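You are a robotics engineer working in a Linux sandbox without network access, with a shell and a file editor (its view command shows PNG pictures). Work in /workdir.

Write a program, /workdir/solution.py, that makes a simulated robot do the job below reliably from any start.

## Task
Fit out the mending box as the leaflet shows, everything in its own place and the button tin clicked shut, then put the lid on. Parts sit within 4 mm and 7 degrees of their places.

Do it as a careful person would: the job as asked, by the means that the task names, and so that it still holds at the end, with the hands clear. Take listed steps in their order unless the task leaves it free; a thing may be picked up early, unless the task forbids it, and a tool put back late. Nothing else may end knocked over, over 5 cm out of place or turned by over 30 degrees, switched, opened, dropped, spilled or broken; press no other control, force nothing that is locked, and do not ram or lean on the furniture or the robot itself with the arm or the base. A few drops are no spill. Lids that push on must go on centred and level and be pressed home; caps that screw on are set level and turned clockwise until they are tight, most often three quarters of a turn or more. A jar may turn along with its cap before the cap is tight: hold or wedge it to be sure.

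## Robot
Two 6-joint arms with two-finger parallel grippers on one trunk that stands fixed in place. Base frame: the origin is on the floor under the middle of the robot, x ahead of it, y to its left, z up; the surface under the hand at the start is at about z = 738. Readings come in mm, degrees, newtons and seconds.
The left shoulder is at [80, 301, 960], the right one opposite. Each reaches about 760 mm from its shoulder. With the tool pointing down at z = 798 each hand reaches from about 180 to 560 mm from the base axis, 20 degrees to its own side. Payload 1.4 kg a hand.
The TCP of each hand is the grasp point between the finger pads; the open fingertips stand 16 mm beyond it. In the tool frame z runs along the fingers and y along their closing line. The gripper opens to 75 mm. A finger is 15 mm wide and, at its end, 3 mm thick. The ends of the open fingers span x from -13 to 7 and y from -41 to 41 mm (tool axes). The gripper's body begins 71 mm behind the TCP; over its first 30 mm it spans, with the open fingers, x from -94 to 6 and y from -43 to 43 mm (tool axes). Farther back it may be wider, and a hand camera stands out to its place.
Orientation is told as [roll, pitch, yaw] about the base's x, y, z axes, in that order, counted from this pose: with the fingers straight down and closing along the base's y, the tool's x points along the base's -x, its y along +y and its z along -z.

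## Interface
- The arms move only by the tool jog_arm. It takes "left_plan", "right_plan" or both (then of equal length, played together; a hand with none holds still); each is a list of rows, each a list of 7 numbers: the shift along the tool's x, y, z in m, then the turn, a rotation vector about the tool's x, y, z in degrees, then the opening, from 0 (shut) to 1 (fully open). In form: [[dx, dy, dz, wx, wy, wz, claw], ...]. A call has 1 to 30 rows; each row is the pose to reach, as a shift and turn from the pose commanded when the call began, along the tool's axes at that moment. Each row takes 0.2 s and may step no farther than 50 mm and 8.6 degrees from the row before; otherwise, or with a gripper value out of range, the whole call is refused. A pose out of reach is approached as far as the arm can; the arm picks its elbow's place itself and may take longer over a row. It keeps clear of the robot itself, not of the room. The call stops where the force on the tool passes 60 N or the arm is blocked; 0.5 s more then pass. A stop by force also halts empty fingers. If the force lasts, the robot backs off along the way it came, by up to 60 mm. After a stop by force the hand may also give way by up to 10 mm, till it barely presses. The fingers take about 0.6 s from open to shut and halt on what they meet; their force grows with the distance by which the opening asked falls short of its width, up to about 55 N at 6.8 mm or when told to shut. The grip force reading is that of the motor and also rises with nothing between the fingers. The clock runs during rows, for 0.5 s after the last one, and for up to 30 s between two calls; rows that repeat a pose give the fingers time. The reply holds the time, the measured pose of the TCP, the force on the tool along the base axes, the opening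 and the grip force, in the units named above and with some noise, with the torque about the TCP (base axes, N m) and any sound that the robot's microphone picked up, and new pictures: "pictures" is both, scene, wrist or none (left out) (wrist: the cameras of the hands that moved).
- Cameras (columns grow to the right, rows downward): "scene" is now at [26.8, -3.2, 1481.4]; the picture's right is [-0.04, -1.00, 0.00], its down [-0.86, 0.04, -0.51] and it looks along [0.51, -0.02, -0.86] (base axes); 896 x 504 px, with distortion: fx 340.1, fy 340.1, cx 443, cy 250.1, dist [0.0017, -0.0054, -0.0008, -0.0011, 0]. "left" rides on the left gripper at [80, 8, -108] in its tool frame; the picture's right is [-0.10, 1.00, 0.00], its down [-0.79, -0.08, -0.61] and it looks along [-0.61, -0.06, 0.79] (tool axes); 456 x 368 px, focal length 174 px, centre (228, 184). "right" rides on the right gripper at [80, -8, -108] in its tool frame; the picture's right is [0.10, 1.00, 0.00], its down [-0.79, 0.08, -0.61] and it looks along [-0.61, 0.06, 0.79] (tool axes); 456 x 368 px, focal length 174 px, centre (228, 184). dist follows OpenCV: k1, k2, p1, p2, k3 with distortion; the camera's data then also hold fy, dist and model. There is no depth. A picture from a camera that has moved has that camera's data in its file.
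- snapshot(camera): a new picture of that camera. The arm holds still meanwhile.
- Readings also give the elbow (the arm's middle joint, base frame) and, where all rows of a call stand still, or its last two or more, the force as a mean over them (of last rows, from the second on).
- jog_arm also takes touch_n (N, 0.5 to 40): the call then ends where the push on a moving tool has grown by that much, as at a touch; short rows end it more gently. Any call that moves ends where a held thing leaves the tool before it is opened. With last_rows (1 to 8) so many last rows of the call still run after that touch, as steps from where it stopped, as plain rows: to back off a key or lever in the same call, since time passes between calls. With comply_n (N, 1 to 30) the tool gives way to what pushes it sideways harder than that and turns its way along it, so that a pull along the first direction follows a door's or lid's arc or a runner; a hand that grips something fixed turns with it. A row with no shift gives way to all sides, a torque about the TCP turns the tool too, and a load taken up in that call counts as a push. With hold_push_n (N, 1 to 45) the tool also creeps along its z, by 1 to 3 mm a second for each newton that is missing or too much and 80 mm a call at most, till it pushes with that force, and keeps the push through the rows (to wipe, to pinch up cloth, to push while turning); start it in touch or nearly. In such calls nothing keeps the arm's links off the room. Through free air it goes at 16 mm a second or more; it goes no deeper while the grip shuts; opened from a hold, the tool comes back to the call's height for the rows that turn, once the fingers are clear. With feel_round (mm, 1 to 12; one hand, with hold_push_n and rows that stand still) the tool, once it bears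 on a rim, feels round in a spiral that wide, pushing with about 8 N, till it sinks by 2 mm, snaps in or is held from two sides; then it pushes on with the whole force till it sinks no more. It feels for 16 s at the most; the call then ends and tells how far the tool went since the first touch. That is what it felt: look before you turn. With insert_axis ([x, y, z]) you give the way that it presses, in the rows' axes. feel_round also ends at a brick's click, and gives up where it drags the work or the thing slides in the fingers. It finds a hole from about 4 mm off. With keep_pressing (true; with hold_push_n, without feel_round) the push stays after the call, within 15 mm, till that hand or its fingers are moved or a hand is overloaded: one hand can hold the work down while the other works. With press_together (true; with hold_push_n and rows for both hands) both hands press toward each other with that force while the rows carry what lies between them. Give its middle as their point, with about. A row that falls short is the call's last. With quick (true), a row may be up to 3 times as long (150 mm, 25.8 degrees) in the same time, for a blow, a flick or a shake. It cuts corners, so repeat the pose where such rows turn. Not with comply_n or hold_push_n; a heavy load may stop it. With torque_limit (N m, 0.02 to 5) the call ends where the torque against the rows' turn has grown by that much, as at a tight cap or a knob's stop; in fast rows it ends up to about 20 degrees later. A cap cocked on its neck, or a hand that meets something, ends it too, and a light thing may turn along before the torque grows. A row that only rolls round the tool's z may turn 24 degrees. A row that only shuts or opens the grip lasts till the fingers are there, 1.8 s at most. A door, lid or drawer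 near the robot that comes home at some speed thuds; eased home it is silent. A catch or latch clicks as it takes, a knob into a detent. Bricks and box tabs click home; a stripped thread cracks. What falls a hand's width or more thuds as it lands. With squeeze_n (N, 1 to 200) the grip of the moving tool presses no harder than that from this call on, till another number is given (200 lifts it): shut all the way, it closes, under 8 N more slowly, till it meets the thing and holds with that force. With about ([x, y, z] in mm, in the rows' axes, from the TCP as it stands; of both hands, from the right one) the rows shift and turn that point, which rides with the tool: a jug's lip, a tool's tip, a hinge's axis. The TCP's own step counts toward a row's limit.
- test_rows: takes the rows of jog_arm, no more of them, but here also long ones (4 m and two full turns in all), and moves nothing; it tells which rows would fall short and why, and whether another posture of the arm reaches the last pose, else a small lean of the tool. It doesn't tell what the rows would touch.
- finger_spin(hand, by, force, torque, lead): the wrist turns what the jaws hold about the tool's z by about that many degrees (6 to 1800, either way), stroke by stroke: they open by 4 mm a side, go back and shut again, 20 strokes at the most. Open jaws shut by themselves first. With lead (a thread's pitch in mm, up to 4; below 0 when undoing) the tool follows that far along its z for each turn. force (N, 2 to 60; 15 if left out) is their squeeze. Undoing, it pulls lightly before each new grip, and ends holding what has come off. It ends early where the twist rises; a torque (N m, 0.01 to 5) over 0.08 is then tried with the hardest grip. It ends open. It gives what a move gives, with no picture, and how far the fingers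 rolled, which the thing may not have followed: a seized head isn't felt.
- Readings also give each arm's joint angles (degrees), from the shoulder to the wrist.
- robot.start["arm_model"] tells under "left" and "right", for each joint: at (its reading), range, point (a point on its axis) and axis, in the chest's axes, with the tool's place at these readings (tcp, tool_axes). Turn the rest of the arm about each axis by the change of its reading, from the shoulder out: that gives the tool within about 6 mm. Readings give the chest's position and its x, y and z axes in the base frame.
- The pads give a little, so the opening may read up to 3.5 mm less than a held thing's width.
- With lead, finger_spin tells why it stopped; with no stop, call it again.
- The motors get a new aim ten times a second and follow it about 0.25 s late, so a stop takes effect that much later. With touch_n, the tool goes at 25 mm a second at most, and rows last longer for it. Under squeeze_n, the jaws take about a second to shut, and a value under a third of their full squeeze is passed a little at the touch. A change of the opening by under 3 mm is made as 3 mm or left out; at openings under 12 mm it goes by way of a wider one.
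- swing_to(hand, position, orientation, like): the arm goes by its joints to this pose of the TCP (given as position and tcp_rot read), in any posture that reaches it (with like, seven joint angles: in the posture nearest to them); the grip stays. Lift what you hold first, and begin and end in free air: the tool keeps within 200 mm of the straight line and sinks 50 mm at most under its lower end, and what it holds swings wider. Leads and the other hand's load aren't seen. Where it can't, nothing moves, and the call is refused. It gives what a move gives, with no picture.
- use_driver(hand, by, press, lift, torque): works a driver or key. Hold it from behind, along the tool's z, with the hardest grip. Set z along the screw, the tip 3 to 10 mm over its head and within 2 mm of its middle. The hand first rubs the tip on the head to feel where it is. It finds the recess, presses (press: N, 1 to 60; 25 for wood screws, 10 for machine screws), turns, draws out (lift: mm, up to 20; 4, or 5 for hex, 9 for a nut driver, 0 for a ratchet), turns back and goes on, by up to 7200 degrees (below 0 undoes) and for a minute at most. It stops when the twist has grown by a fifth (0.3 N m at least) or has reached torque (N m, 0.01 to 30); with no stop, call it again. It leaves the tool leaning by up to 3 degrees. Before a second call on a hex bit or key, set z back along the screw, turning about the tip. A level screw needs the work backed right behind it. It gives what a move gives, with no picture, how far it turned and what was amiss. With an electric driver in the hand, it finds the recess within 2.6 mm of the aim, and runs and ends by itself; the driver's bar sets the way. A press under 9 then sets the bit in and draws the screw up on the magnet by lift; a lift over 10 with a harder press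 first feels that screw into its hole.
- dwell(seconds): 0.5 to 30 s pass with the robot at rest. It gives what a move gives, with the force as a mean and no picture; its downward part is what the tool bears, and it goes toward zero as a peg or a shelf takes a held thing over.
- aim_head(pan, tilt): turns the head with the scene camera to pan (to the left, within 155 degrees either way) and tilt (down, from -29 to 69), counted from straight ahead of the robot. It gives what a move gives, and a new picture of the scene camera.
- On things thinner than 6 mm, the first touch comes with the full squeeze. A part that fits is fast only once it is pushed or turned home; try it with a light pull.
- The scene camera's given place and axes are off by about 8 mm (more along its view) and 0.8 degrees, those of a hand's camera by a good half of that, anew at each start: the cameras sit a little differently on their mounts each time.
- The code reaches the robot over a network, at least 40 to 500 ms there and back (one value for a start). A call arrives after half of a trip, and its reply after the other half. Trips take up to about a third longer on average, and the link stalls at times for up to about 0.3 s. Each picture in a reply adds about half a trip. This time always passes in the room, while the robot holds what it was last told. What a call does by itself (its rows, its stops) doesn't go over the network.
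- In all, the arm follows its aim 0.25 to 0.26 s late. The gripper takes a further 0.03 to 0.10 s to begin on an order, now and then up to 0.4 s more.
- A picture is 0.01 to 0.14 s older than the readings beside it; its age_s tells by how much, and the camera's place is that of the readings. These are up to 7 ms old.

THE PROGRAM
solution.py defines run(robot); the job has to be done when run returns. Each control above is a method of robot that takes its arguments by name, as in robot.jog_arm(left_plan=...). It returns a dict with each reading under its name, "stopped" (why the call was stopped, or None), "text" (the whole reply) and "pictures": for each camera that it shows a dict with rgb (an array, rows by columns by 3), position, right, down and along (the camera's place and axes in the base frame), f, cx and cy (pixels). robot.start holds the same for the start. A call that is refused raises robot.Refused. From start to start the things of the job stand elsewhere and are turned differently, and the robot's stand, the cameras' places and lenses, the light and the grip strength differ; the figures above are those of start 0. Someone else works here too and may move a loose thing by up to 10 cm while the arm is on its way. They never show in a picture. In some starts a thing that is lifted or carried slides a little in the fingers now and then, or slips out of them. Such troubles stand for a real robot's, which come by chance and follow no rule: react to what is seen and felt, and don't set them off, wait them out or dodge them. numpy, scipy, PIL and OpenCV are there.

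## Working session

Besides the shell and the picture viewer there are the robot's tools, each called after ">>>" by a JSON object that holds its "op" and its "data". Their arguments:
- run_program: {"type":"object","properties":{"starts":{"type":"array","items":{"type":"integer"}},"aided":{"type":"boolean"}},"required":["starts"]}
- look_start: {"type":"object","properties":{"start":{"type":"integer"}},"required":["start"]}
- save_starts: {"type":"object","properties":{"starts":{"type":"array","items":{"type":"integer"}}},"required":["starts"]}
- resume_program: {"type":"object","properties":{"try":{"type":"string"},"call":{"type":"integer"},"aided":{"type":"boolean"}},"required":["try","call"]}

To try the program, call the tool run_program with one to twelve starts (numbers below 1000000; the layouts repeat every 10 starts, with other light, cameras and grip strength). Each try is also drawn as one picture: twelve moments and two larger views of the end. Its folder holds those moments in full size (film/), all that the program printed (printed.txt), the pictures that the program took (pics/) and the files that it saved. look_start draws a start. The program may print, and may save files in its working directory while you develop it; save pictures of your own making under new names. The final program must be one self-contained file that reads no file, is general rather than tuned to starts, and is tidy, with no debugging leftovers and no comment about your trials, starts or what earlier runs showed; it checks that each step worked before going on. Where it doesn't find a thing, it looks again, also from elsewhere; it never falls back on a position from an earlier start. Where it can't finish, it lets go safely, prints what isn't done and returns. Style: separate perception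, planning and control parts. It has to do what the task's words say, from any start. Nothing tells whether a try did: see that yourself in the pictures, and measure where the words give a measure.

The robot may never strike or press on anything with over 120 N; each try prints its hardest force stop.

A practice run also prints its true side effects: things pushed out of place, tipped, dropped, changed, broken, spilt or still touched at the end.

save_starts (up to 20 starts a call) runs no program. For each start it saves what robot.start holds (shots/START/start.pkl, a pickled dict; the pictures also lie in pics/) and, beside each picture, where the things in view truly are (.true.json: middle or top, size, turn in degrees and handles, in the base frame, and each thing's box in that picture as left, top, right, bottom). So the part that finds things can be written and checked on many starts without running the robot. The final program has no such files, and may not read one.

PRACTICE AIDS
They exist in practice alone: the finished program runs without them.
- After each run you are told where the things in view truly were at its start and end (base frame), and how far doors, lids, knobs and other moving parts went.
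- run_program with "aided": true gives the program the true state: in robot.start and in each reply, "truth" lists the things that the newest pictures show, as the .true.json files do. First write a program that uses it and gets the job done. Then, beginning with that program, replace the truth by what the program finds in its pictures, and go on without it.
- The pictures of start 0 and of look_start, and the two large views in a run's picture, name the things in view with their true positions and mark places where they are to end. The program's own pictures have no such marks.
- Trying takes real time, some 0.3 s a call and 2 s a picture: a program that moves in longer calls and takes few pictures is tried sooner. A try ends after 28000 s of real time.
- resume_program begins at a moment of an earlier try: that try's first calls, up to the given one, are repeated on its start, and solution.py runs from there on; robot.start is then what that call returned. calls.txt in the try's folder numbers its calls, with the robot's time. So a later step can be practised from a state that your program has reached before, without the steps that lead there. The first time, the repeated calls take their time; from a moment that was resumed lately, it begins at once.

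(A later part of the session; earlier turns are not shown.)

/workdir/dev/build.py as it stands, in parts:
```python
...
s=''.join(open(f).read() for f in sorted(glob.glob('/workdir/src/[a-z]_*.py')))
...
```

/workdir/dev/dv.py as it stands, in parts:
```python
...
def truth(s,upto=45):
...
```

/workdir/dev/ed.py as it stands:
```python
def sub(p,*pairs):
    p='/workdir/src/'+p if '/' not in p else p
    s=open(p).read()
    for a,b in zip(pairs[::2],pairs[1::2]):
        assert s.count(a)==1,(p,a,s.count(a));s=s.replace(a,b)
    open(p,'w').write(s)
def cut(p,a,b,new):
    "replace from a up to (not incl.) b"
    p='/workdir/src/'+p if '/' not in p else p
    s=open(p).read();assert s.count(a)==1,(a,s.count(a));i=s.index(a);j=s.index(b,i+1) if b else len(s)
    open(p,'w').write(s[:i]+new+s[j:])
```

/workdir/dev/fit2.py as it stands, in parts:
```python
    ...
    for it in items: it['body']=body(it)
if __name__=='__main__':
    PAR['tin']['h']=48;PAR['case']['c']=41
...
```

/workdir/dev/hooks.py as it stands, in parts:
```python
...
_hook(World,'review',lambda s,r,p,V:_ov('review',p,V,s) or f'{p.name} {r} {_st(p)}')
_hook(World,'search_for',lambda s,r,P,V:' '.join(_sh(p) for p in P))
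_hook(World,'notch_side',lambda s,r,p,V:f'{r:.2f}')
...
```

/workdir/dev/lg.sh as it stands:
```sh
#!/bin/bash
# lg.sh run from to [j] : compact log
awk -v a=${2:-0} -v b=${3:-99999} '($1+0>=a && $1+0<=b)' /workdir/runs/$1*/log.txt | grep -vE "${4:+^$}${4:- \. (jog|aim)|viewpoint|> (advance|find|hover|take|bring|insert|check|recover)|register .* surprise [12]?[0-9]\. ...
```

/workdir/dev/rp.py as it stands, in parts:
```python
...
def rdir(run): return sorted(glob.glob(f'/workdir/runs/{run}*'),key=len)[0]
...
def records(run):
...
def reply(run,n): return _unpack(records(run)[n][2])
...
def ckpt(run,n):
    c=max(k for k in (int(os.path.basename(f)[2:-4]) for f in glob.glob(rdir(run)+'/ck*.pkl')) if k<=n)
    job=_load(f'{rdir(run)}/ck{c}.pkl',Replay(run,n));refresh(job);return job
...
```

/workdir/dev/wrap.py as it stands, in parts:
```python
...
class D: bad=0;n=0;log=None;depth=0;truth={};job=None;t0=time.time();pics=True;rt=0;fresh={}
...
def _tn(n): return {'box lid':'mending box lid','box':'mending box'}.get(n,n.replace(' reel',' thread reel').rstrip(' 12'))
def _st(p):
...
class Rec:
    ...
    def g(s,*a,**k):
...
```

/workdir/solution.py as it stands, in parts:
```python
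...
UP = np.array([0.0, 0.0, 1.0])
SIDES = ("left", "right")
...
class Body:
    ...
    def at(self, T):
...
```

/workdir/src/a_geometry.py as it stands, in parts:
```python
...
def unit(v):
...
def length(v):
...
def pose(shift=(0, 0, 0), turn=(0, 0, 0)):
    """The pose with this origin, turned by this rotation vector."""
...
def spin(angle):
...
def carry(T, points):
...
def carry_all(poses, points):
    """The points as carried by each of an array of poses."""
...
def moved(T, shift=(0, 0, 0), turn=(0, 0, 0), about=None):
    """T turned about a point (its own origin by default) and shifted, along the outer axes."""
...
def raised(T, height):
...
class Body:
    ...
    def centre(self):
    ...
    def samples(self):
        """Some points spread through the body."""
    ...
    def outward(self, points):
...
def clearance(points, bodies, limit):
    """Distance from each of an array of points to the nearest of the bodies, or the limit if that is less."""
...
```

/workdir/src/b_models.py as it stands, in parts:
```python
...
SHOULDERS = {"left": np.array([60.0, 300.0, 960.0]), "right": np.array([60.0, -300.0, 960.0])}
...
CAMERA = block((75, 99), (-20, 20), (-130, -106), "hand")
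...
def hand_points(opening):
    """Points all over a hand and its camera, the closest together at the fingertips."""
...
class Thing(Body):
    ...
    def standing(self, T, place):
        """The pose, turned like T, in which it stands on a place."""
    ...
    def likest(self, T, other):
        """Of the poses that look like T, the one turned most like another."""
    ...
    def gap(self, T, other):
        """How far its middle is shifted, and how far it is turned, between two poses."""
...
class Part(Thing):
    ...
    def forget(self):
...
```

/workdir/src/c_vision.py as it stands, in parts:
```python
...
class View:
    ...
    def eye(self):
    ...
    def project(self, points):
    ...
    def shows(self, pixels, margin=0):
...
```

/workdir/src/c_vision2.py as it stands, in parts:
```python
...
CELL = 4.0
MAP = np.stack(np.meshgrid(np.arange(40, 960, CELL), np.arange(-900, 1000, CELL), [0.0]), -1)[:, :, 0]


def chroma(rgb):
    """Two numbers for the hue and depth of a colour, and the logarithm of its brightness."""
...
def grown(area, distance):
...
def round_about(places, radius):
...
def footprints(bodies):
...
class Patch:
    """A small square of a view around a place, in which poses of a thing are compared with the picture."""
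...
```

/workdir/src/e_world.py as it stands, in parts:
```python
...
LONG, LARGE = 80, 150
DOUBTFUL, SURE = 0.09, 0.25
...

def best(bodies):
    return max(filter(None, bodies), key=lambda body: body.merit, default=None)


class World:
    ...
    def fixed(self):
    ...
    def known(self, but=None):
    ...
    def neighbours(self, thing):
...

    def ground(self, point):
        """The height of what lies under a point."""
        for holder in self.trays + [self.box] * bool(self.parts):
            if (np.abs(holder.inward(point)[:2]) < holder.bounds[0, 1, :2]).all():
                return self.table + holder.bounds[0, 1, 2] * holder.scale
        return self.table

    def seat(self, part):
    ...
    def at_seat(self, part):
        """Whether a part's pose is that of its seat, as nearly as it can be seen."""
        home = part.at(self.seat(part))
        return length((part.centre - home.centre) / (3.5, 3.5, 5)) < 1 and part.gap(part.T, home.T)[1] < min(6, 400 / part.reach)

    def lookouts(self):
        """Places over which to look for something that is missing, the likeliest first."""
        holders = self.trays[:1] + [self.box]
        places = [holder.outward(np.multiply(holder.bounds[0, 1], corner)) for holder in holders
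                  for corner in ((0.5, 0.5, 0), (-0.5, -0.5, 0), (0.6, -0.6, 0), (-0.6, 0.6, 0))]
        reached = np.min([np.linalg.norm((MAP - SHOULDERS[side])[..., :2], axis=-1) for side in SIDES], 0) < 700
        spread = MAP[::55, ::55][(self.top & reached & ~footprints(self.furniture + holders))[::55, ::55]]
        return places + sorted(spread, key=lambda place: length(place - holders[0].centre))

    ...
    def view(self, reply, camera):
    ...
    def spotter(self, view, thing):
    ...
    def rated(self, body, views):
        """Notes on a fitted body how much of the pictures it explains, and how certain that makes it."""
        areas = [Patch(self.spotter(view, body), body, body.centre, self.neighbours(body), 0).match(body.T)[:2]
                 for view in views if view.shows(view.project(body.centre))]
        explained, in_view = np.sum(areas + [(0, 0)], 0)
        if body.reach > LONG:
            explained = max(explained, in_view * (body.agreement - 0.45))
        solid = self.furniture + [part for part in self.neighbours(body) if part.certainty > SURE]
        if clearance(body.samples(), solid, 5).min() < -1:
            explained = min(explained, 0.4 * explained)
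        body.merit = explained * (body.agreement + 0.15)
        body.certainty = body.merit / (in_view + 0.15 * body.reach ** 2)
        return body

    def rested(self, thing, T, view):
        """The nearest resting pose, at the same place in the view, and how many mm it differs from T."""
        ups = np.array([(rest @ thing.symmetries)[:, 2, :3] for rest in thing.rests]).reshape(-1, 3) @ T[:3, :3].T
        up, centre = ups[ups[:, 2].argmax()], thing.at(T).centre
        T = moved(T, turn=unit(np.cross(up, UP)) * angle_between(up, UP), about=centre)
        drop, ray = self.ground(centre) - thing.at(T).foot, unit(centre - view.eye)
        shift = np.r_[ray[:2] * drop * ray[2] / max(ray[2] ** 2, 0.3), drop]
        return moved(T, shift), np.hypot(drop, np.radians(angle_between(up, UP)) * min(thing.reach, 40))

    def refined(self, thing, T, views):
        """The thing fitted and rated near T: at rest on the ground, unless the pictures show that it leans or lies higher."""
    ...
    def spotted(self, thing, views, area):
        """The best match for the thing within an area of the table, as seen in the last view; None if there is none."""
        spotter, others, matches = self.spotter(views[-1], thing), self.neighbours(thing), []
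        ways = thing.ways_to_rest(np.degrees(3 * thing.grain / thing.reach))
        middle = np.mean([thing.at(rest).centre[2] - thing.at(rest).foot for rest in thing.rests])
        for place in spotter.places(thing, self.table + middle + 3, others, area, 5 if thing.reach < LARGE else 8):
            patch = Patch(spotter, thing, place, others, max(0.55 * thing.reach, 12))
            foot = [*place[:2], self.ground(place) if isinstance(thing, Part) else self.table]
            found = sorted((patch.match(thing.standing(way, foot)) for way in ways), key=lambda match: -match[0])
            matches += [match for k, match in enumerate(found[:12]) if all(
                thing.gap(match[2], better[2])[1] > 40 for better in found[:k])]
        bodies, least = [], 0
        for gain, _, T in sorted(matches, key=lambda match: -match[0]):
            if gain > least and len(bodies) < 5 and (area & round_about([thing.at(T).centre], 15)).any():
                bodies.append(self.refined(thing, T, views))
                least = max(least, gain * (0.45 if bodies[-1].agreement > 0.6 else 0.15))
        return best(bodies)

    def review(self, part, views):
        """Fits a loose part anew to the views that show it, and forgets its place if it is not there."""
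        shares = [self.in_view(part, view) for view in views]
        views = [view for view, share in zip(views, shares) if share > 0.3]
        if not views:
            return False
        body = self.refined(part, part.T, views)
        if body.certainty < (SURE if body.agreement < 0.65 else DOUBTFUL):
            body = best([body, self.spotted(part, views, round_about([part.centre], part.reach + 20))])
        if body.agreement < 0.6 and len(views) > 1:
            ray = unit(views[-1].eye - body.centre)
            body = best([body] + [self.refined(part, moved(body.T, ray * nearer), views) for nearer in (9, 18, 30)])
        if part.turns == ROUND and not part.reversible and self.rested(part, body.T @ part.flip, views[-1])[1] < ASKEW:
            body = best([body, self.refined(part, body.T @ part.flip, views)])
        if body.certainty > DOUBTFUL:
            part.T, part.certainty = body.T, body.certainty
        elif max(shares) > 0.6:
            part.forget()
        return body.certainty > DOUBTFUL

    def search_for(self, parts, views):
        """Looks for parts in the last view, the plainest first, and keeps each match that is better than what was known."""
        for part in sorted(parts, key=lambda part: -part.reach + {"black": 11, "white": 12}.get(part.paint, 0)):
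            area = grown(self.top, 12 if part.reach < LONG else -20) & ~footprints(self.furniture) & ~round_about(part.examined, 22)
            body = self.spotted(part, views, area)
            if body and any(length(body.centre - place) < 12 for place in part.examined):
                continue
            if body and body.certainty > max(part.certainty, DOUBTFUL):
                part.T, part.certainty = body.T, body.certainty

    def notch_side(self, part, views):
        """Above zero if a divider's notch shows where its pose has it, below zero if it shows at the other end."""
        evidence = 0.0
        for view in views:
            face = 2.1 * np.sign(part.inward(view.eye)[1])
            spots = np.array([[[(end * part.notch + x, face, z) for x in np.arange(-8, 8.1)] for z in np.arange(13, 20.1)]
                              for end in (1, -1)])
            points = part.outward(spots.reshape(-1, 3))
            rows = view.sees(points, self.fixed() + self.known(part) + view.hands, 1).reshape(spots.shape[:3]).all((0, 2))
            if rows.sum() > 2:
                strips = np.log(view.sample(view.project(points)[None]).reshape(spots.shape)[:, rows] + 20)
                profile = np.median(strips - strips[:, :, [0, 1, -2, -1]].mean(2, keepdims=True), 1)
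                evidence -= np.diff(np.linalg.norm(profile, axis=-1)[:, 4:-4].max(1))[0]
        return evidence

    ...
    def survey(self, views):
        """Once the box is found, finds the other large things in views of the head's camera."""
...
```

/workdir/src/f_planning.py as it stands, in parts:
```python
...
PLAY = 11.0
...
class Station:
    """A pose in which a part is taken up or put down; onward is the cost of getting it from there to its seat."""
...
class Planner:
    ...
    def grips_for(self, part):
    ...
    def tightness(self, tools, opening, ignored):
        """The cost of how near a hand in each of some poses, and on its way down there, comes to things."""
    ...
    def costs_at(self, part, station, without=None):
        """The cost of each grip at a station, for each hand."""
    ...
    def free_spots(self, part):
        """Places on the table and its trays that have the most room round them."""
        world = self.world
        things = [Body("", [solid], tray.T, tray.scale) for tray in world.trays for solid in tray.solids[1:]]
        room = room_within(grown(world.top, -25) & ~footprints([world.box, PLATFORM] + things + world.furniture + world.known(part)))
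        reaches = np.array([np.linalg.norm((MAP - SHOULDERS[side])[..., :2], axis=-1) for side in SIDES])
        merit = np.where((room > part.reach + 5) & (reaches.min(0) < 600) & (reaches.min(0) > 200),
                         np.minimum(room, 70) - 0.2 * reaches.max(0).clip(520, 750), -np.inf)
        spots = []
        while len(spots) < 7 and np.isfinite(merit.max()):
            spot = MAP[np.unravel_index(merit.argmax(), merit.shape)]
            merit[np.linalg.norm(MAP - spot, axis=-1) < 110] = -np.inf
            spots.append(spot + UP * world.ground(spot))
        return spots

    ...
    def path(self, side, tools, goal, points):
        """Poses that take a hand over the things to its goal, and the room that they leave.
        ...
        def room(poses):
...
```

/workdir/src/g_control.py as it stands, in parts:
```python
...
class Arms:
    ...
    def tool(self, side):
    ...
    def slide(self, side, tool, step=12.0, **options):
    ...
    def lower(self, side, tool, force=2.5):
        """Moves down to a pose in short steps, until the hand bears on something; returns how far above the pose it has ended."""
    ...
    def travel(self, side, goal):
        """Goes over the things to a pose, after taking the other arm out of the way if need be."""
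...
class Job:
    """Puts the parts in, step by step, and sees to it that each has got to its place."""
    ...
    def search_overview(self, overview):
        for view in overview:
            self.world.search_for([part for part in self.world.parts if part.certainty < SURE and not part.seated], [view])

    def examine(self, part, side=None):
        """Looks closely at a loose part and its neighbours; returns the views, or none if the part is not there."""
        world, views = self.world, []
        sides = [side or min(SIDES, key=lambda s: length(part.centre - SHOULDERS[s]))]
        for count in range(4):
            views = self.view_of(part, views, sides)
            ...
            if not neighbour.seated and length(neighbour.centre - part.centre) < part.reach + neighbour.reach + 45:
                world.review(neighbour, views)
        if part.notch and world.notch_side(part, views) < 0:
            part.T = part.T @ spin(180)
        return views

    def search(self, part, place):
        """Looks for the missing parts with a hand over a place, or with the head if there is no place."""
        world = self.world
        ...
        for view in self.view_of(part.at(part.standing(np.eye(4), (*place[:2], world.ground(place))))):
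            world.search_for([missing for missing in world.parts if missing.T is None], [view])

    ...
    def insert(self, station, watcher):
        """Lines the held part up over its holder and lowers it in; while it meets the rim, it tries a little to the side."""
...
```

```bash
cd /workdir && for s in 10 11 12 13 15 17 18 19; do grep -m2 search_for runs/020_start$s/log.txt | sed -E 's/ +/ /g' | cut -c1-230; done; cat dev/svl.py; cat dev/det4.py | head -50
```

```text
 43 153s search_for LonDiv:43 ShoDiv1:48 ShoDiv2:43 WhiRee:13!42 YelRee:52 RedRee:51 GreRee:0 BluRee:46 BlaRee:45 GreCas:11!108 PurCas:34!8 GolThi:47 SilThi:17!398 ButTin:33 PinCus:49 TinLid:74 DarMus:39 TapMea:69 BoxLid:55 [13.6s
 43 153s search_for WhiRee:14!565 GreRee:0 GreCas:11!108 SilThi:35!221 [1.6s]
 45 165s search_for LonDiv:37 ShoDiv1:45 ShoDiv2:43 WhiRee:33 YelRee:51 RedRee:50 GreRee:44 BluRee:26 BlaRee:46 GreCas:49 PurCas:36 GolThi:52 SilThi:55 ButTin:21 PinCus:34 TinLid:73 DarMus:62 TapMea:67 BoxLid:49 [15.3s]
 45 165s search_for ButTin:29 [0.7s]
 45 160s search_for LonDiv:43 ShoDiv1:49 ShoDiv2:45 WhiRee:47 YelRee:54 RedRee:43 GreRee:44 BluRee:40 BlaRee:36 GreCas:29 PurCas:37 GolThi:43 SilThi:36 ButTin:31 PinCus:38 TinLid:65 DarMus:61 TapMea:64 BoxLid:59 [13.5s]
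 260 673s search_for BluRee:55 ButTin:0 [0.6s]
 42 161s search_for LonDiv:40 ShoDiv1:43 ShoDiv2:41 WhiRee:38 YelRee:53 RedRee:59 GreRee:48 BluRee:51!12 BlaRee:47 GreCas:48 PurCas:42 GolThi:52 SilThi:9 ButTin:24 PinCus:29 TinLid:67 DarMus:47 TapMea:68 BoxLid:44 [15.5s]
 42 161s search_for SilThi:10 ButTin:24 [1.0s]
 51 165s search_for LonDiv:30!109 ShoDiv1:45 ShoDiv2:21!57 WhiRee:46 YelRee:67 RedRee:62 GreRee:57 BluRee:60!7 BlaRee:59 GreCas:51 PurCas:54!8 GolThi:58 SilThi:31 ButTin:29 PinCus:45 TinLid:81 DarMus:67 TapMea:72 BoxLid:9 [15.4s]
 51 165s search_for ShoDiv2:21!54 BoxLid:42 [5.3s]
 45 165s search_for LonDiv:10!608 ShoDiv1:37!57 ShoDiv2:38 WhiRee:0 YelRee:56 RedRee:53 GreRee:33 BluRee:12 BlaRee:10!155 GreCas:32 PurCas:49 GolThi:31 SilThi:21 ButTin:19 PinCus:30 TinLid:72 DarMus:47 TapMea:76 BoxLid:50 [13.0s]
 45 165s search_for LonDiv:10!608 WhiRee:0 BluRee:15 BlaRee:13!154 SilThi:25 ButTin:19 [3.1s]
 43 159s search_for LonDiv:38 ShoDiv1:35 ShoDiv2:37 WhiRee:46 YelRee:48 RedRee:44 GreRee:32 BluRee:39 BlaRee:43 GreCas:45 PurCas:45 GolThi:51 SilThi:21 ButTin:19 PinCus:35 TinLid:77 DarMus:48 TapMea:45 BoxLid:49 [13.8s]
 43 159s search_for SilThi:21 ButTin:19 [1.0s]
 45 163s search_for LonDiv:14!14 ShoDiv1:57 ShoDiv2:0 WhiRee:33 YelRee:54 RedRee:54 GreRee:51 BluRee:44 BlaRee:37 GreCas:52 PurCas:46 GolThi:30 SilThi:26!10 ButTin:26 PinCus:29 TinLid:77 DarMus:56 TapMea:76 BoxLid:56 [14.7s]
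 45 163s search_for LonDiv:14!15 ShoDiv2:19!28 [4.8s]
exec(open('/workdir/dev/rp.py').read())
import json
D.log=open('/dev/null','w')
def case(name):
    "sN = start picture, oN = 004 overview, else run"
    if name[0]=='s': st=pickle.load(open(f'/workdir/shots/{name[1:]}/start.pkl','rb'));O=[st];k=int(name[1:])
    elif name[0]=='o':
        k=int(name[1:]);st=pickle.load(open(f'/workdir/shots/{k}/start.pkl','rb'));O=[o for o in getlog(k) if list(o.get('pictures') or {})==['scene']][:2]
    else:
        R=records(name);st=reply(name,0);O=[reply(name,n) for n in sorted(R) if R[n][0]=='aim_head'][:2];k=int(name.split('start')[1])
    w=World(st);tr=json.load(open(f'/workdir/shots/{k%10}/pics/000_scene.true.json'))['things']
    return w,[w.view(o,'scene') for o in O],{t['name']:t for t in tr}
"true/false match statistics on the exploration logs"
exec(open('/workdir/dev/rp.py').read())
D.log=open('/dev/null','w');R=[]
for s in map(int,sys.argv[1]):
    w,V=oldworld(s);S=[V(3),V(4)];L=[t for i in (3,4,5) for t in getlog(s)[i]['truth']]
    w.place_camera=lambda v:v
    w.balance_colours(S);w.survey(S)
    for v in S: w.search_for([p for p in w.parts if p.certainty<SURE],[v])
    C=[V(i) for i in range(39,45)];L=[t for i in range(39,45) for t in getlog(s)[i]['truth']]+L
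    B=[V(i) for i in CAL[s]['T'] if getlog(s)[i].get('tag')=='box' and 'left' in getlog(s)[i]['pictures']][:7];w.balance_colours(B)
    for v in C: v.rgb=v.rgb*w.balance[v.camera]
    print(s,'scene',' '.join(f'{short(p.name)}:{p.certainty*100:.0f}'+(f'!{terr(p,L)[0]:.0f}' if p.T is not None and terr(p,L)[0]>7 else '') for p in w.parts if p.T is None or terr(p,L)[0]>7 or p.certainty<.15),flush=True)
    small=[p for p in w.parts if p.reach<LONG]
    for p in small:
        if p.T is not None and terr(p,L)[0]>12: p.forget()
    for v in C: w.search_for([p for p in small if p.certainty<SURE],[v])
    print(s,'close',' '.join(f'{short(p.name)}:{p.certainty*100:.0f}'+(f'!{terr(p,L)[0]:.0f}' if p.T is not None and terr(p,L)[0]>7 else '') for p in small if p.T is None or terr(p,L)[0]>7 or p.certainty<.15),flush=True)
    for p in small:
        t=[t for t in L if t['name']==tname(p.name)]
        if not t or p.paint not in('silver','gold','white','black'): continue
        c=np.array(t[0]['centre']);near=np.linalg.norm((MAP-c)[...,:2],axis=-1)<p.reach+10
        for k,v in enumerate(S[:1]+C):
            for kind,area in(('true',near),('false',grown(w.top,12)&~footprints(w.furniture)&~grown(near,25))):
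                if kind=='true' and not v.sees(c[None],v.hands+w.fixed(),5)[0]: continue
                b=w.spotted(p,[v],area)
                if b is None: R.append((s,p.name,k,kind,0,0,0,length(c-v.eye),None));continue
                pv=patch(v,b.centre,3.5*b.reach,110)
                R.append((s,p.name,k,kind,b.certainty,b.agreement,length(b.centre-c),length(b.centre-v.eye),overlay(pv,[b],1)))
pickle.dump(R,open(f'/tmp/det4_{sys.argv[1][0]}.pkl','wb'))
```

```bash
cd /workdir && cat dev/pic.py; grep -n " aim " runs/020_start10/log.txt | head -3 | cut -c1-80; python - <<'EOF'
exec(open('/workdir/dev/rp.py').read())
R=records('020_start10');n=[k for k in sorted(R) if R[k][0]=='aim_head'][0]
o=reply('020_start10',n);im=o['pictures']['scene']['rgb']
for t in o['truth']: print(t['name'],t['centre'],t.get('box'))
cv2.imwrite('v/m.png',cv2.resize(im[130:330,300:620,::-1],None,fx=3.5,fy=3.5,interpolation=cv2.INTER_CUBIC))
EOF
```

```text
"python dev/pic.py run cols scale n[:cam] ..."
exec(open('/workdir/dev/rp.py').read())
ims,L=[],[]
for a in sys.argv[4:]:
    n,*c=a.split(':')
    for k,p in reply(sys.argv[1],int(n))['pictures'].items():
        if not c or k[0]==c[0]: ims.append(np.uint8(np.clip(p['rgb']*1.2,0,255)));L.append(f'{n} {k}')
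mont(ims,int(sys.argv[2]),'/workdir/v/m.png',float(sys.argv[3]),L)
6:   6    16s  . aim  0 {'pan': 30, 'tilt': 56} [51.6, 576.1, 974.1] F [0.5, -0.
7:   7    18s  . aim  0 {'pan': -15, 'tilt': 56} [51.6, 576.1, 974.1] F [1.3, -0
457: 209   545s     . aim  0 {'pan': 30, 'tilt': 56} [50.3, 579.9, 976.2] F [-0.
mending box [511.0, 52.0, 765.0] None
long divider [469.0, -212.0, 764.0] None
short divider [430.0, -156.0, 764.0] None
short divider [514.0, -189.0, 764.0] None
mending box lid [461.0, -322.0, 775.0] None
white thread reel [443.0, 274.0, 768.0] None
yellow thread reel [412.0, 274.0, 768.0] None
red thread reel [572.0, 525.0, 762.0] None
green thread reel [527.0, 378.0, 768.0] None
blue thread reel [608.0, 298.0, 768.0] None
black thread reel [734.0, 431.0, 762.0] None
gold thimble [357.0, 294.0, 752.0] None
silver thimble [390.0, 505.0, 746.0] None
green needle case [465.0, 287.0, 773.0] None
purple needle case [430.0, 497.0, 754.0] None
pin cushion [527.0, 442.0, 769.0] None
```

View /workdir/v/m.png

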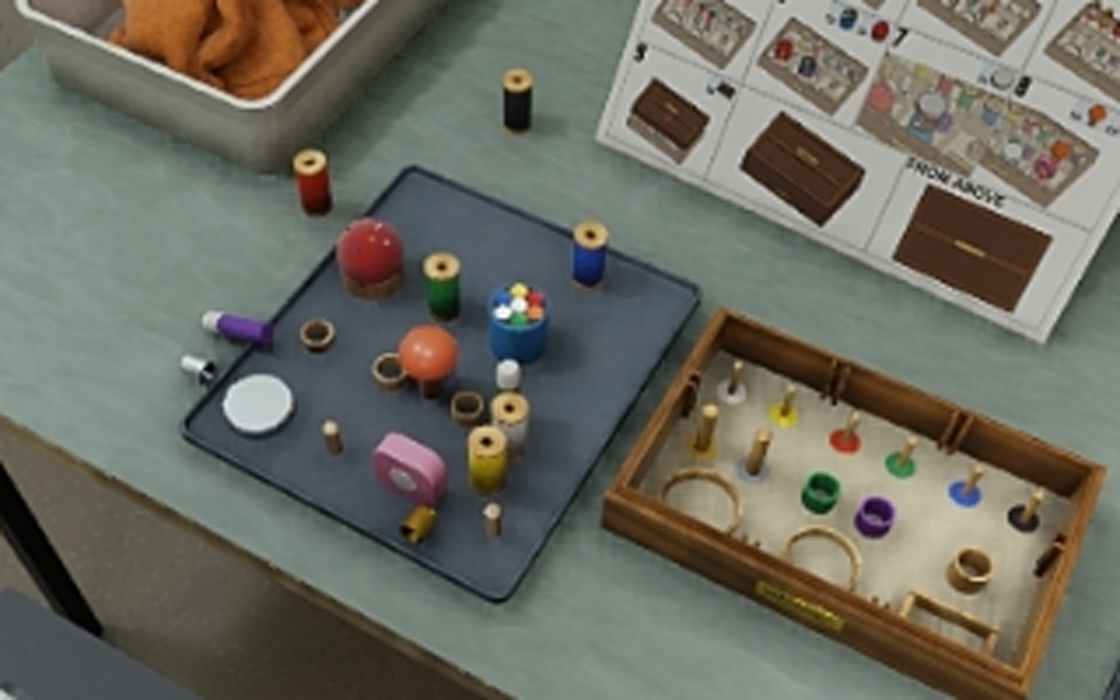

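```bash
cd /workdir && cat dev/dbg.py; cat > dev/so1.py <<'EOF'
"overview search benchmark from first checkpoints"
exec(open('/workdir/dev/rp.py').read())
def first(run):
    c=min(int(os.path.basename(f)[2:-4]) for f in glob.glob(rdir(run)+'/ck*.pkl'))
    job=ckpt(run,c);w=job.world;R=records(run)
    V=[w.view(reply(run,n),'scene') for n in sorted(R) if R[n][0]=='aim_head'][:2]
    for n in sorted(R)[::-1]:
        for t in R[n][2].get('truth') or []:
            if n<=c or t['name'] not in D.truth: D.truth[t['name']]=[u for u in R[n][2]['truth'] if u['name']==t['name']];D.fresh[t['name']]=n
    return job,w,V
if __name__=='__main__' and len(sys.argv)>1:
    for run in sys.argv[1:]:
        D.log=open('/dev/null','w');job,w,V=first(run);w.survey(V);t=time.process_time();job.search_overview(V)
        print(run,' '.join(s for s in map(_sh,w.parts) if '!' in s or int(s.split(':')[1])<25),f'[{time.process_time()-t:.0f}s]',flush=True)
EOF
cat > /tmp/t.py <<'EOF'
exec(open('/workdir/dev/so1.py').read())
job,w,V=first('020_start10');P={p.name:p for p in w.parts}
for n in ('white reel','green needle case','silver thimble'): P[n].forget()
print(w.balance)
for n in ('green reel','white reel','green needle case','silver thimble'):
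    p=P[n];c=np.array(D.truth[_tn(n)][0]['centre'])
    for v in V:
        sp=w.spotter(v,p);px=v.project(c-UP*5).astype(int)
        b=w.spotted(p,[v],round_about([c],20))
        r=w.refined(p,p.standing(np.eye(4),(*c[:2],w.ground(c))),[v])
        print(n,v.rgb[px[1],px[0]],sp.lit[px[1],px[0]],sp.strange[px[1],px[0]],'spot',b and (_st(b),round(b.agreement,2)),'true',_st(r),round(r.agreement,2))
EOF
python /tmp/t.py
```

```text
def trace_spotted():
    f=World.refined
    def g(s,t,T,V):
        b=f(s,t,T,V);print('   ',t.at(T).centre.round(),round(heading(T[:3,0])),round(angle_between(T[:3,2],UP)),'->',b.centre.round(),round(heading(b.T[:3,0])),round(angle_between(b.T[:3,2],UP)),f'agr {b.agreement:.2f} merit {b.merit:.0f} cert {b.certainty:.2f}');return b
    World.refined=g
    p=Spotter.places
    def q(s,*a): r=p(s,*a);print(' places',[np.round(x[:2]).astype(int).tolist() for x in r]);return r
    Spotter.places=q
{'scene': array([1., 1., 1.], dtype=float32), 'left': array([1., 1., 1.], dtype=float32), 'right': array([1., 1., 1.], dtype=float32)}
green reel [24.7 77.4 34.1] [23.2 72.8 32. ] 2.3 spot ('[524.1 376.7 770.1] tilt 0 cert 0.42 terr [-2.9 -1.3  2.1](old)', 0.96) true [524.2 376.8 770. ] tilt 0 cert 0.42 terr [-2.8 -1.2  2. ](old) 0.96
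green reel [19.1 68.5 30.3] [18.3 65.5 28.9] 2.3 spot ('[524.8 377.3 770.2] tilt 0 cert 0.40 terr [-2.2 -0.7  2.2](old)', 0.85) true [524.8 377.3 770.2] tilt 0 cert 0.41 terr [-2.2 -0.7  2.2](old) 0.86
white reel [140.9 126.1 110.9] [144.3 129.1 113.6] 2.3 spot ('[441.1 273.9 770. ] tilt 0 cert 0.36 terr [-1.9 -0.1  2. ](old)', 0.74) true [441.1 273.9 770. ] tilt 0 cert 0.36 terr [-1.9 -0.1  2. ](old) 0.74
white reel [111.8 101.5  90.9] [118.2 107.4  96.2] 2.3 spot ('[442.  274.4 770. ] tilt 0 cert 0.38 terr [-1.   0.4  2. ](old)', 0.69) true [442.  274.4 770. ] tilt 0 cert 0.38 terr [-1.   0.4  2. ](old) 0.69
green needle case [197.5 162.8 108. ] [197.3 162.7 107.9] 2.3 spot None true [463.5 287.8 775.3] tilt 0 cert 0.18 terr [-1.5  0.8  2.3](old) 0.7
green needle case [179.6 142.8  89.5] [185.2 147.3  92.3] 2.3 spot None true [464.1 287.9 775.3] tilt 0 cert 0.17 terr [-0.9  0.9  2.3](old) 0.68
silver thimble [185.  185.5 182.7] [172.3 172.7 170.1] 1.862094 spot ('[387.7 504.3 748.1] tilt 94 cert 0.09 terr [-2.3 -0.7  2.1](old)', 0.65) true [384.7 502.4 749.8] tilt 0 cert 0.03 terr [-5.3 -2.6  3.8](old) 0.79
silver thimble [72.  75.8 75.7] [71.3 75.1 74.9] 0.57073987 spot ('[387.7 504.  748.2] tilt 94 cert 0.07 terr [-2.3 -1.   2.2](old)', 0.73) true [387.9 501.6 749.9] tilt 0 cert 0.03 terr [-2.1 -3.4  3.9](old) 0.36
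```

```bash
cd /workdir && sed -n 233,283p src/a_geometry.py; sed -n 326,338p src/a_geometry.py
```

```text
class Body:
    """Solids that move as one: they are given at nominal size, and scale sizes them."""

    def __init__(self, name, solids, T=None, scale=1.0, paint=None):
        self.name, self.solids, self.T, self.scale, self.paint = name, solids, T, scale, paint or solids[0].paint
        self.corners = np.vstack([s.corners for s in solids])
        self.middle = (self.corners.min(0) + self.corners.max(0)) / 2
        self.reach = np.linalg.norm(self.corners - self.middle, axis=1).max() + 0.5
        self.bounds = np.array([(s.corners.min(0), s.corners.max(0)) for s in solids])

    def at(self, T):
        other = copy.copy(self)
        other.T = T
        return other

    @property
    def centre(self):
        return self.outward(self.middle)

    @property
    def foot(self):
        return self.outward(self.corners)[:, 2].min()

    def samples(self):
        """Some points spread through the body."""
        return self.outward(self.middle + 0.7 * (self.corners[::max(len(self.corners) // 25, 1)] - self.middle))

    def outward(self, points):
        return carry(self.T, np.asarray(points, float) * self.scale)

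    def inward(self, points):
        return (points - self.T[:3, 3]) @ self.T[:3, :3] / self.scale

    def edges(self, eye):
        eye = self.inward(eye)
        points, tangents = zip(*(s.edges(eye) for s in self.solids if s.paint not in MOTLEY))
        return np.vstack(points), np.vstack(tangents)

    def distance(self, points, limit):
        """Distance from each point to the body, or the limit if that is less."""
        out, corners = np.full(len(points), float(limit)), self.outward(self.corners)
        near = within(points, corners.min(0) - limit, corners.max(0) + limit)
        if len(near):
            local = np.asfortranarray(self.inward(points[near]))
            for solid, (low, high) in zip(self.solids, self.bounds):
                some = within(local, low - limit, high + limit)
                if len(some):
                    out[near[some]] = np.minimum(out[near[some]], solid.distance(local[some]) * self.scale)
        return out


def unhidden(points, eye, bodies, slack):
    """Which of the points lie no more than the slack behind the bodies, as seen from the eye."""
    return trace(bodies, eye, unit(points - eye))[0] > np.linalg.norm(points - eye, axis=1) - slack


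def clearance(points, bodies, limit):
    """Distance from each of an array of points to the nearest of the bodies, or the limit if that is less."""
    flat = np.asfortranarray(points.reshape(-1, 3))
    low, high, nearest = flat.min(0) - limit, flat.max(0) + limit, np.full(len(flat), float(limit))
    for body in bodies:
        if length(np.clip(body.centre, low, high) - body.centre) < body.reach * body.scale:
            nearest = np.minimum(nearest, body.distance(flat, limit))
    return nearest.reshape(points.shape[:-1])
```

```bash
cd /workdir && cat > /tmp/e2.py <<'EOF'
import sys;sys.path.insert(0,'dev')
from ed import *
E='e_world.py';G='g_control.py'
sub(E,'''    def ground(self, point):''','''    def rivals(self, body):
        """The loose parts that are thought to be in the very room that a body takes up."""
        return [part for part in self.neighbours(body) if not part.seated and max(
            (clearance(a.samples(), [b], 5) < 1.5).mean() for a, b in ((body, part), (part, body))) > 0.3]

    def unsure(self):
        return [part for part in self.parts if part.certainty <= SURE and not part.seated]

    def ground(self, point):''',
'''        home = part.at(self.seat(part))
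        return length((part.centre - home.centre) / (3.5, 3.5, 5)) < 1 and part.gap(part.T, home.T)[1] < min(6, 400 / part.reach)
''','''        home = part.at(part.likest(self.seat(part), part.T))
        strays = np.linalg.norm(part.outward(part.corners) - home.outward(part.corners), axis=1)
        return length((part.centre - home.centre) / (3.5, 3.5, 5)) < 1 and part.gap(part.T, home.T)[1] < 6 and strays.max() < 8
''',
'''        reached = np.min([np.linalg.norm((MAP - SHOULDERS[side])[..., :2], axis=-1) for side in SIDES], 0) < 700
        spread = MAP[::55, ::55][(self.top & reached & ~footprints''','''        spread = MAP[::55, ::55][(self.top & (REACHES.min(0) < 700) & ~footprints''',
'''def best(bodies):''','''def claim(body):
    """How strongly the pictures speak for a match, against one of another thing in its place."""
    return body.certainty * body.reach


def best(bodies):''',
'''        spotter, others, matches = self.spotter(views[-1], thing), self.neighbours(thing), []
''','''        spotter, matches = self.spotter(views[-1], thing), []
        others = [part for part in self.neighbours(thing) if part not in self.unsure()]
''',
'''        if body.certainty > DOUBTFUL:
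            part.T, part.certainty = body.T, body.certainty
''','''        if body.certainty > DOUBTFUL:
            self.accept(part, body)
''')
cut(E,'        areas = [Patch(self.spotter(view, body)','    def rested(self','''        rivals = self.rivals(body)
        others = [part for part in self.neighbours(body) if part not in rivals]
        areas = [Patch(self.spotter(view, body), body, body.centre, others, 0).match(body.T)[:2]
                 for view in views if view.shows(view.project(body.centre))]
        explained, in_view = np.sum(areas + [(0, 0)], 0)
        if body.reach > LONG:
            explained = max(explained, in_view * (body.agreement - 0.45))
        body.merit = explained * (body.agreement + 0.15)
        body.certainty = body.merit / (in_view + 0.15 * body.reach ** 2)
        stronger = [part for part in self.neighbours(body) if claim(part) > claim(body) or part.seated]
        if body.merit > 0 and (set(rivals) & set(stronger) or clearance(body.samples(), self.furniture + stronger, 5).min() < -1):
            body.merit, body.certainty = 0.35 * body.merit, 0.35 * body.certainty
        return body

    def accept(self, part, body):
        """Takes a match for the part, and drops the weaker ones of other parts in its place."""
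        for rival in self.rivals(body):
            if claim(rival) < claim(body):
                rival.forget()
        part.T, part.certainty = body.T, body.certainty

''')
cut(E,'    def search_for(self, parts, views):','    def notch_side(self','''    def search_for(self, parts, views, area=True):
        """Looks for parts in the last view. The strongest match counts first; those that it bears on are then looked for again."""
        def match(part):
            free = grown(self.top, 12 if part.reach < LONG else -20) & ~footprints(self.furniture) & (REACHES.min(0) < 800)
            body = self.spotted(part, views, area & free & ~round_about(part.examined, 22))
            if body and all(length(body.centre - place) > 12 for place in part.examined) and body.certainty > max(part.certainty, DOUBTFUL):
                matches[part] = body

        matches, eye = {}, views[-1].eye
        for part in parts:
            match(part)
        while matches:
            part = max(matches, key=lambda found: claim(matches[found]))
            before = self.known()
            self.accept(part, matches.pop(part))
            crossed = [found for found, body in matches.items()
                       if length(np.cross(body.centre - eye, unit(part.centre - eye))) < 0.8 * (body.reach + part.reach)]
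            for again in crossed + [ousted for ousted in before if ousted.T is None and ousted not in crossed]:
                matches.pop(again, None)
                match(again)

''')
sub('c_vision2.py','''[:, :, 0]

''','''[:, :, 0]
REACHES = np.array([np.linalg.norm((MAP - SHOULDERS[side])[..., :2], axis=-1) for side in SIDES])

''')
sub('f_planning.py','''        reaches = np.array([np.linalg.norm((MAP - SHOULDERS[side])[..., :2], axis=-1) for side in SIDES])
        merit = np.where((room > part.reach + 5) & (reaches.min(0) < 600) & (reaches.min(0) > 200),
                         np.minimum(room, 70) - 0.2 * reaches.max(0).clip(520, 750), -np.inf)''','''        merit = np.where((room > part.reach + 5) & (REACHES.min(0) < 600) & (REACHES.min(0) > 200),
                         np.minimum(room, 70) - 0.2 * REACHES.max(0).clip(520, 750), -np.inf)''')
sub(G,'''[part for part in self.world.parts if part.certainty < SURE and not part.seated], [view])''','''self.world.unsure(), [view])''',
'''            world.search_for([missing for missing in world.parts if missing.T is None], [view])''','''            world.search_for(world.unsure(), [view])''',
'''                world.review(neighbour, views)
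        if part.notch''','''                world.review(neighbour, views)
        for count in range(len(views)):
            doubted = [neighbour for neighbour in world.unsure() if neighbour is not part and neighbour.reach < LARGE]
            world.search_for(doubted, views[:count + 1], round_about([part.centre], part.reach + 90))
            if part.T is None:
                return []
        if part.notch''')
EOF
python /tmp/e2.py; sed -i "s/_hook(World,'search_for',lambda s,r,P,V:/_hook(World,'search_for',lambda s,r,P,*a:/" dev/hooks.py; (python dev/so1.py 020_start10 020_start11 020_start12 020_start13 & python dev/so1.py 020_start15 020_start17 020_start18 020_start19; wait)
```

```text
020_start15 PurCas:54!8 [20s]
020_start10 GreCas:0 PurCas:34!8 SilThi:40!227 [27s]
020_start17 BluRee:15 BlaRee:0 ButTin:16 [27s]
020_start11  [33s]
020_start18 SilThi:22 ButTin:19 [31s]
020_start12 ButTin:21 [29s]
020_start19 BlaRee:21 SilThi:28!10 [29s]
020_start13 SilThi:10 ButTin:24 [29s]
```

```bash
cd /workdir && X="path|register" W=170 dev/lg.sh 020_start15 276 284; cat > /tmp/t.py <<'EOF'
exec(open('/workdir/dev/rp.py').read())
for run,n in (('020_start15',281),('020_start11',237)):
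    job=ckpt(run,n);w,pl=job.world,job.planner;p={p.name:p for p in w.parts}['black reel'];g=pl.grips_for(p)
    print(run,_st(p),[(b.name,b.centre.round()) for b in w.furniture])
    st=Station(p.T);c=pl.costs_at(p,st);print('take',c.min(1),np.isfinite(c).sum(1))
    tools=(p.T@p.symmetries)[None]@g.poses[:,None];room=w.calibration.room('left',tools);tilt=np.degrees(np.arccos(-tools[...,2,2].clip(-1,1)))
    ok=(tilt<80)
    print('room',room[ok].max(),[(round(a),round(room[ok&(abs(tilt-a)<1)].max(),1)) for a in np.arange(45,80,7.5)])
    k=np.nonzero(ok&(room>0.3));print(len(k[0]))
    if len(k[0]):
        t=pl.tightness(tools[k],round(g.widths[0]+PLAY/2),(p,));print(np.sort(t)[:5])
        pts=carry_all(tools[k],hand_points(30))
        for b in w.fixed()+w.known(p):
            d=clearance(pts,[b],25).min(1)
            if d.min()<25: print('  ',b.name,d.min().round(1),d.max().round(1))
EOF
python /tmp/t.py
```

```text
276 lower 3.8
279 seen_through 0.24 agr 0.78
279 check_seat white reel True off [-0.7 0.1 -0.4 0.1 1.3 -0] [555.8 -17.6 780.7] tilt 1 cert 0.40 terr [-0.2 0.4 0.7]
279 ATTEMPT black reel 0 real 932 cpu 137
281 review black reel True [803.2 193.1 770.7] tilt 0 cert 0.58 terr [2.2 -0.9 0.7]
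281 pick black reel cost inf None None width None stations 0
281 MISHAP hover no hand can get it to its place
281 ATTEMPT black reel 1.0 real 937 cpu 137
283 review black reel True [801.9 194 770.6] tilt 0 cert 0.69 terr [0.9 0 0.6]
283 pick black reel cost inf None None width None stations 0
283 MISHAP hover no hand can get it to its place
283 ATTEMPT black reel 2.0 real 941 cpu 138
020_start15 [803.2 193.1 770.7] tilt 0 cert 0.58 terr [ 2.2 -0.9  0.7] [('leaflet', array([ 764., -196.,  871.])), ('basket', array([807., 503., 804.]))]
take [inf inf] [0 0]
room 21.53121179362023 [(45, np.float64(-4.6)), (52, np.float64(-4.6)), (60, np.float64(-4.6)), (68, np.float64(7.9)), (75, np.float64(21.5))]
139
[inf inf inf inf inf]
   notions tray -2.7 23.3
020_start11 [809.  376.5 761.8] tilt 0 cert 0.57 terr [ 2.  -1.5  0.8] [('basket', array([808., 699., 795.])), ('leaflet', array([818.,  61., 824.])), ('basket', array([917., 322., 795.]))]
take [inf inf] [0 0]
room 2.786459038122871 [(45, np.float64(-5.8)), (52, np.float64(-5.8)), (60, np.float64(-5.8)), (68, np.float64(-5.8)), (75, np.float64(2.8))]
5
[inf inf inf inf inf]
   notions tray -1.2 1.6
```

```bash
cd /workdir && cat > /tmp/t.py <<'EOF'
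exec(open('/workdir/dev/rp.py').read())
for run,n in (('020_start15',281),('020_start11',237)):
    job=ckpt(run,n);w,pl=job.world,job.planner;p={p.name:p for p in w.parts}['black reel']
    print(run,p.scale,w.table,w.calibration['left','joints'],w.calibration['left','base'],length((p.centre-SHOULDERS['left'])[:2]))
    for h in (43,48):
      for depth in (12,15,18,20):
        y=np.array([0,1.,0]);pinch=pose((0,0,h*p.scale));pinch[:3,:3]=np.c_[np.cross(y,np.roll(y,1)),y,np.roll(y,1)]
        G=np.array([pinch@pose(turn=(0,a,0))@pose(-UP*depth) for a in np.arange(0,360,.5)])
        tools=(p.T@p.symmetries)[None]@G[:,None];tilt=np.degrees(np.arccos(-tools[...,2,2].clip(-1,1)));room=w.calibration.room('left',tools)
        k=np.nonzero((tilt<80)&(room>0));pts=carry_all(tools[k],hand_points(30))
        fl=np.minimum(clearance(pts,w.trays,15),pts[...,2]-w.table).min(1);b=fl.argmax()
        print(h,depth,'tilt',tilt[k][b].round(1),'floor',fl[b].round(1),'table only',(pts[...,2]-w.table).min(1).max().round(1))
R=records('020_start11');print(R[0][2]['arm_model']['left'])
EOF
python /tmp/t.py
```

```text
020_start15 1.0282118849727226 744.0442795021773 [-0.1  0.8 -0.7  2.6 -0.6 -1. ] [-0.8  0.1  1.3  0.4 -1.  -0. ] 750.8719249955484
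43 12 tilt 66.1 floor 0.3 table only 5.4
43 15 tilt 63.6 floor 1.4 table only 9.3
43 18 tilt 62.6 floor 5.4 table only 13.4
43 20 tilt 62.1 floor 7.7 table only 15.7
48 12 tilt 64.6 floor 2.6 table only 10.5
48 15 tilt 63.6 floor 6.5 table only 14.5
48 18 tilt 62.6 floor 10.6 table only 18.5
48 20 tilt 62.1 floor 12.8 table only 20.9
020_start11 0.9961707535089172 734.8803242411261 [ 0.7 -0.2  0.6 -1.8  3.   2.6] [-1.1 -1.3  0.1  0.5 -0.2  0. ] 752.915816629991
43 12 tilt 73.1 floor -16.6 table only -16.6
43 15 tilt 71.6 floor -12.0 table only -12.0
43 18 tilt 69.6 floor -5.8 table only -5.8
43 20 tilt 68.6 floor -2.4 table only -2.4
48 12 tilt 72.6 floor -10.4 table only -10.4
48 15 tilt 71.1 floor -5.7 table only -5.7
48 18 tilt 69.6 floor -0.8 table only -0.8
48 20 tilt 69.6 floor -0.1 table only 2.6
{'at': [-48.09, 3.07, 0.01, 105.38, 71.26, 90.43, -47.9], 'range': [[-148.0, 173.0], [-88.0, 118.0], [0.0, 0.0], [2.0, 175.0], [-88.0, 88.0], [2.0, 178.0], [-118.0, 118.0]], 'point': [[60.0, 300.0, -40.9], [73.4, 314.9, 0.0], [73.4, 314.9, 0.0], [82.8, 325.4, 263.6], [250.8, 512.5, 243.0], [277.4, 542.1, 169.2], [250.9, 513.1, 133.7]], 'axis': [[0.0, 0.0, -1.0], [-0.7441, 0.668, 0.0], [0.0, 0.0, 0.0], [-0.7441, 0.668, 0.0], [-0.7441, 0.668, 0.0], [0.668, 0.7441, 0.005], [0.0023, -0.0088, 1.0]], 'slides': [False, False, False, False, False, False, False], 'tcp': [206.6, 514.1, 2.8], 'tool_axes': [[-1.0, -0.0033, 0.0023], [-0.0033, 1.0, 0.0088], [-0.0023, 0.0088, -1.0]]}
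```

```bash
cd /workdir && cat dev/build.py; cat > /tmp/x1.py <<'EOF'
def _exp(s):
    a,w=s.arms,s.world
    for tilt in (72,80):
        T=pose((800,230,w.table+120))
        T[:3,:3]=(spin(-5)@pose(turn=(0,180-tilt,0)))[:3,:3]
        T=moved(T,(-20,0,0))
        a.opening['left']=30
        a.travel('left',raised(T,40));a.slide('left',raised(T,-20))
        a.lower('left',raised(T,-100),3)
        t=a.tool('left');c=carry(t,CAMERA.corners);k=c[:,2].argmin()
        print(tilt,'tcp',t[:3,3]-UP*w.table,'cam low',c[k]-UP*w.table,'ground',w.ground(c[k])-w.table)
        a.robot.aim_head(pan=15,tilt=50)
        a.slide('left',raised(T,40))
    raise KeyboardInterrupt
Job.fit_out=_exp
EOF
python dev/build.py resume=runs/020_start11/ck45.pkl extra=/tmp/x1.py
```

```text
"build.py final | build.py [stop=NAME] [resume=runs/x/ckN.pkl]"
import sys,glob,os
s=''.join(open(f).read() for f in sorted(glob.glob('/workdir/src/[a-z]_*.py')))
a=dict(x.split('=',1) for x in sys.argv[1:] if '=' in x)
if 'final' not in sys.argv:
    s=s.replace('import copy\n',"import os;os.environ['OMP_NUM_THREADS']=os.environ['OPENBLAS_NUM_THREADS']='1';import copy\n",1)
    s+=f"\nMAXT={a.get('maxt',5000)};MAXBAD={a.get('bad',4)};STOP_AT={a.get('stop')!r};RESUME={a.get('resume') and os.path.abspath(a['resume'])!r}\n"+open('/workdir/dev/wrap.py').read().replace("exec(open('/workdir/dev/hooks.py').read())",open('/workdir/dev/hooks.py').read())
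    if 'extra' in a: s+='\n'+open(a['extra']).read()
compile(s,'solution.py','exec');open('/workdir/solution.py','w').write(s);print(len(s.split('\n')),'lines')
2601 lines
```

>>> {"op": "resume_program", "data": {"try": "020_start11", "call": 45, "aided": true}}

```text
start 11: the program ran to its end; ended at 189 s after 14 calls; force stops 0; side effects: none; picture: runs/022_start11/film.png
truly, at the start (base frame, mm): mending box middle [530.0, 41.0, 764.0], turned -98.0 degrees; long divider middle [495.0, -216.0, 761.0], turned -7.0 degrees; short divider middle [459.0, -159.0, 761.0], turned -7.0 degrees; short divider middle [541.0, -195.0, 761.0], turned -7.0 degrees; mending box lid middle [483.0, -317.0, 773.0], turned -7.0 degrees; white thread reel middle [586.0, 244.0, 767.0], turned -43.0 degrees; yellow thread reel middle [511.0, 259.0, 767.0], turned -13.0 degrees; red thread reel middle [652.0, 427.0, 767.0], turned -59.0 degrees; green thread reel middle [569.0, 389.0, 767.0], turned -97.0 degrees; blue thread reel middle [628.0, 247.0, 767.0], turned -97.0 degrees; black thread reel middle [807.0, 378.0, 761.0], turned 119.0 degrees; gold thimble middle [372.0, 260.0, 752.0], turned -169.0 degrees; silver thimble middle [448.0, 436.0, 749.0], turned -141.0 degrees; green needle case middle [508.0, 320.0, 772.0], turned -81.0 degrees; purple needle case middle [501.0, 464.0, 772.0], turned -97.0 degrees; pin cushion middle [577.0, 455.0, 768.0], turned -97.0 degrees
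truly, at the end (base frame, mm): mending box middle [530.0, 41.0, 764.0], turned -98.0 degrees; long divider middle [495.0, -216.0, 761.0], turned -7.0 degrees; short divider middle [459.0, -159.0, 761.0], turned -7.0 degrees; short divider middle [541.0, -195.0, 761.0], turned -7.0 degrees; mending box lid middle [483.0, -317.0, 773.0], turned -7.0 degrees; white thread reel middle [586.0, 244.0, 767.0], turned -43.0 degrees; yellow thread reel middle [511.0, 259.0, 767.0], turned -13.0 degrees; red thread reel middle [652.0, 427.0, 767.0], turned -59.0 degrees; green thread reel middle [569.0, 389.0, 767.0], turned -97.0 degrees; blue thread reel middle [628.0, 247.0, 767.0], turned -98.0 degrees; black thread reel middle [807.0, 378.0, 761.0], turned 119.0 degrees; gold thimble middle [372.0, 260.0, 752.0], turned -169.0 degrees; green needle case middle [508.0, 320.0, 772.0], turned -81.0 degrees; pin cushion middle [577.0, 455.0, 768.0], turned -97.0 degrees; button tin middle [561.0, 322.0, 764.0], turned -97.0 degrees; tape measure middle [412.0, 379.0, 766.0], turned 173.0 degrees
72 tcp [796.6 226.1 140.5] cam low [680.1 256.   57.1] ground 0.0
80 tcp [784.6 229.4 112.2] cam low [669.  259.2  27.3] ground 0.0
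stopped
```

```bash
cd /workdir && cut -c1-330 runs/022_start11/log.txt | sed -E 's/ +/ /g'; python dev/pic.py 022_start11 1 1.2 59
```

```text
 46 171s . jog l 24 [769.8, 207.9, 884.2] F [-2.7, 0.0, 0.7] w 30.1 
 47 172s . jog l 2 [784.8, 225.3, 891.3] F [1.9, -0.8, -0.4] w 30.1 
 48 174s . jog l 6 [801.8, 223.2, 877.1] F [-2.0, 0.9, 8.0] w 30.1 
 49 175s . jog l 1 [803.2, 223.3, 872.9] F [-2.3, 0.2, 8.7] w 30.1 
 50 176s . jog l 1 [803.4, 223.8, 871.5] F [-2.8, -0.2, 8.8] w 30.1 
 51 177s . jog l 1 [802.9, 224.3, 870.7] F [-0.6, -0.4, 8.1] w 30.1 
 51 177s lower 121.3 [0.0s]
 52 178s . aim 0 {'pan': 15, 'tilt': 50} [802.8, 224.4, 870.4] F [-1.3, -0.5, 7.6] w 30.1 
 53 180s . jog l 6 [784.8, 227.7, 890.5] F [4.4, -0.3, -1.1] w 30.1 
 54 182s . jog l 6 [785.4, 228.3, 892.0] F [0.6, -0.4, 0.3] w 30.1 
 55 184s . jog l 6 [788.9, 226.9, 843.2] F [-0.9, 0.4, 2.0] w 30.1 
 56 185s . jog l 1 [790.4, 225.8, 841.9] F [-1.7, 1.7, 4.0] w 30.1 
 57 186s . jog l 1 [790.9, 225.3, 842.4] F [-1.8, 0.7, 2.8] w 30.1 
 57 186s lower 92.0 [0.0s]
 58 187s . aim 0 {'pan': 15, 'tilt': 50} [791.0, 225.3, 842.7] F [-2.5, 1.1, 2.3] w 30.1 
 59 189s . jog l 6 [786.5, 226.7, 890.2] F [0.6, -0.1, -1.1] w 30.1 
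 59 189s END ['long divider', 'short divider 1', 'short divider 2', 'white reel', 'yellow reel', 'red reel', 'green reel', 'blue reel', 'black reel', 'green needle case', 'purple needle case', 'gold thimble', 'silver thimble', 'button tin', 'pin cushion', 'tin lid', 'darning mushroom', 'tape measure', 'box lid'] real 104 cpuTraceback (most recent call last):
  File "/workdir/dev/pic.py", line 8, in <module>
    mont(ims,int(sys.argv[2]),'/workdir/v/m.png',float(sys.argv[3]),L)
    ~~~~^^^^^^^^^^^^^^^^^^^^^^^^^^^^^^^^^^^^^^^^^^^^^^^^^^^^^^^^^^^^^^
  File "/workdir/dev/mont.py", line 8, in mont
    H=max(i.shape[0] for i in out);W=max(i.shape[1] for i in out)
ValueError: max() iterable argument is empty
```

```bash
cd /workdir && sed -i "s/'left'/'right'/g; s/(800,230,/(730,-540,/; s/spin(-5)/spin(-20)/; s/pan=15/pan=-35/" /tmp/x1.py && python dev/build.py resume=runs/020_start11/ck45.pkl extra=/tmp/x1.py
```

```text
2601 lines
```

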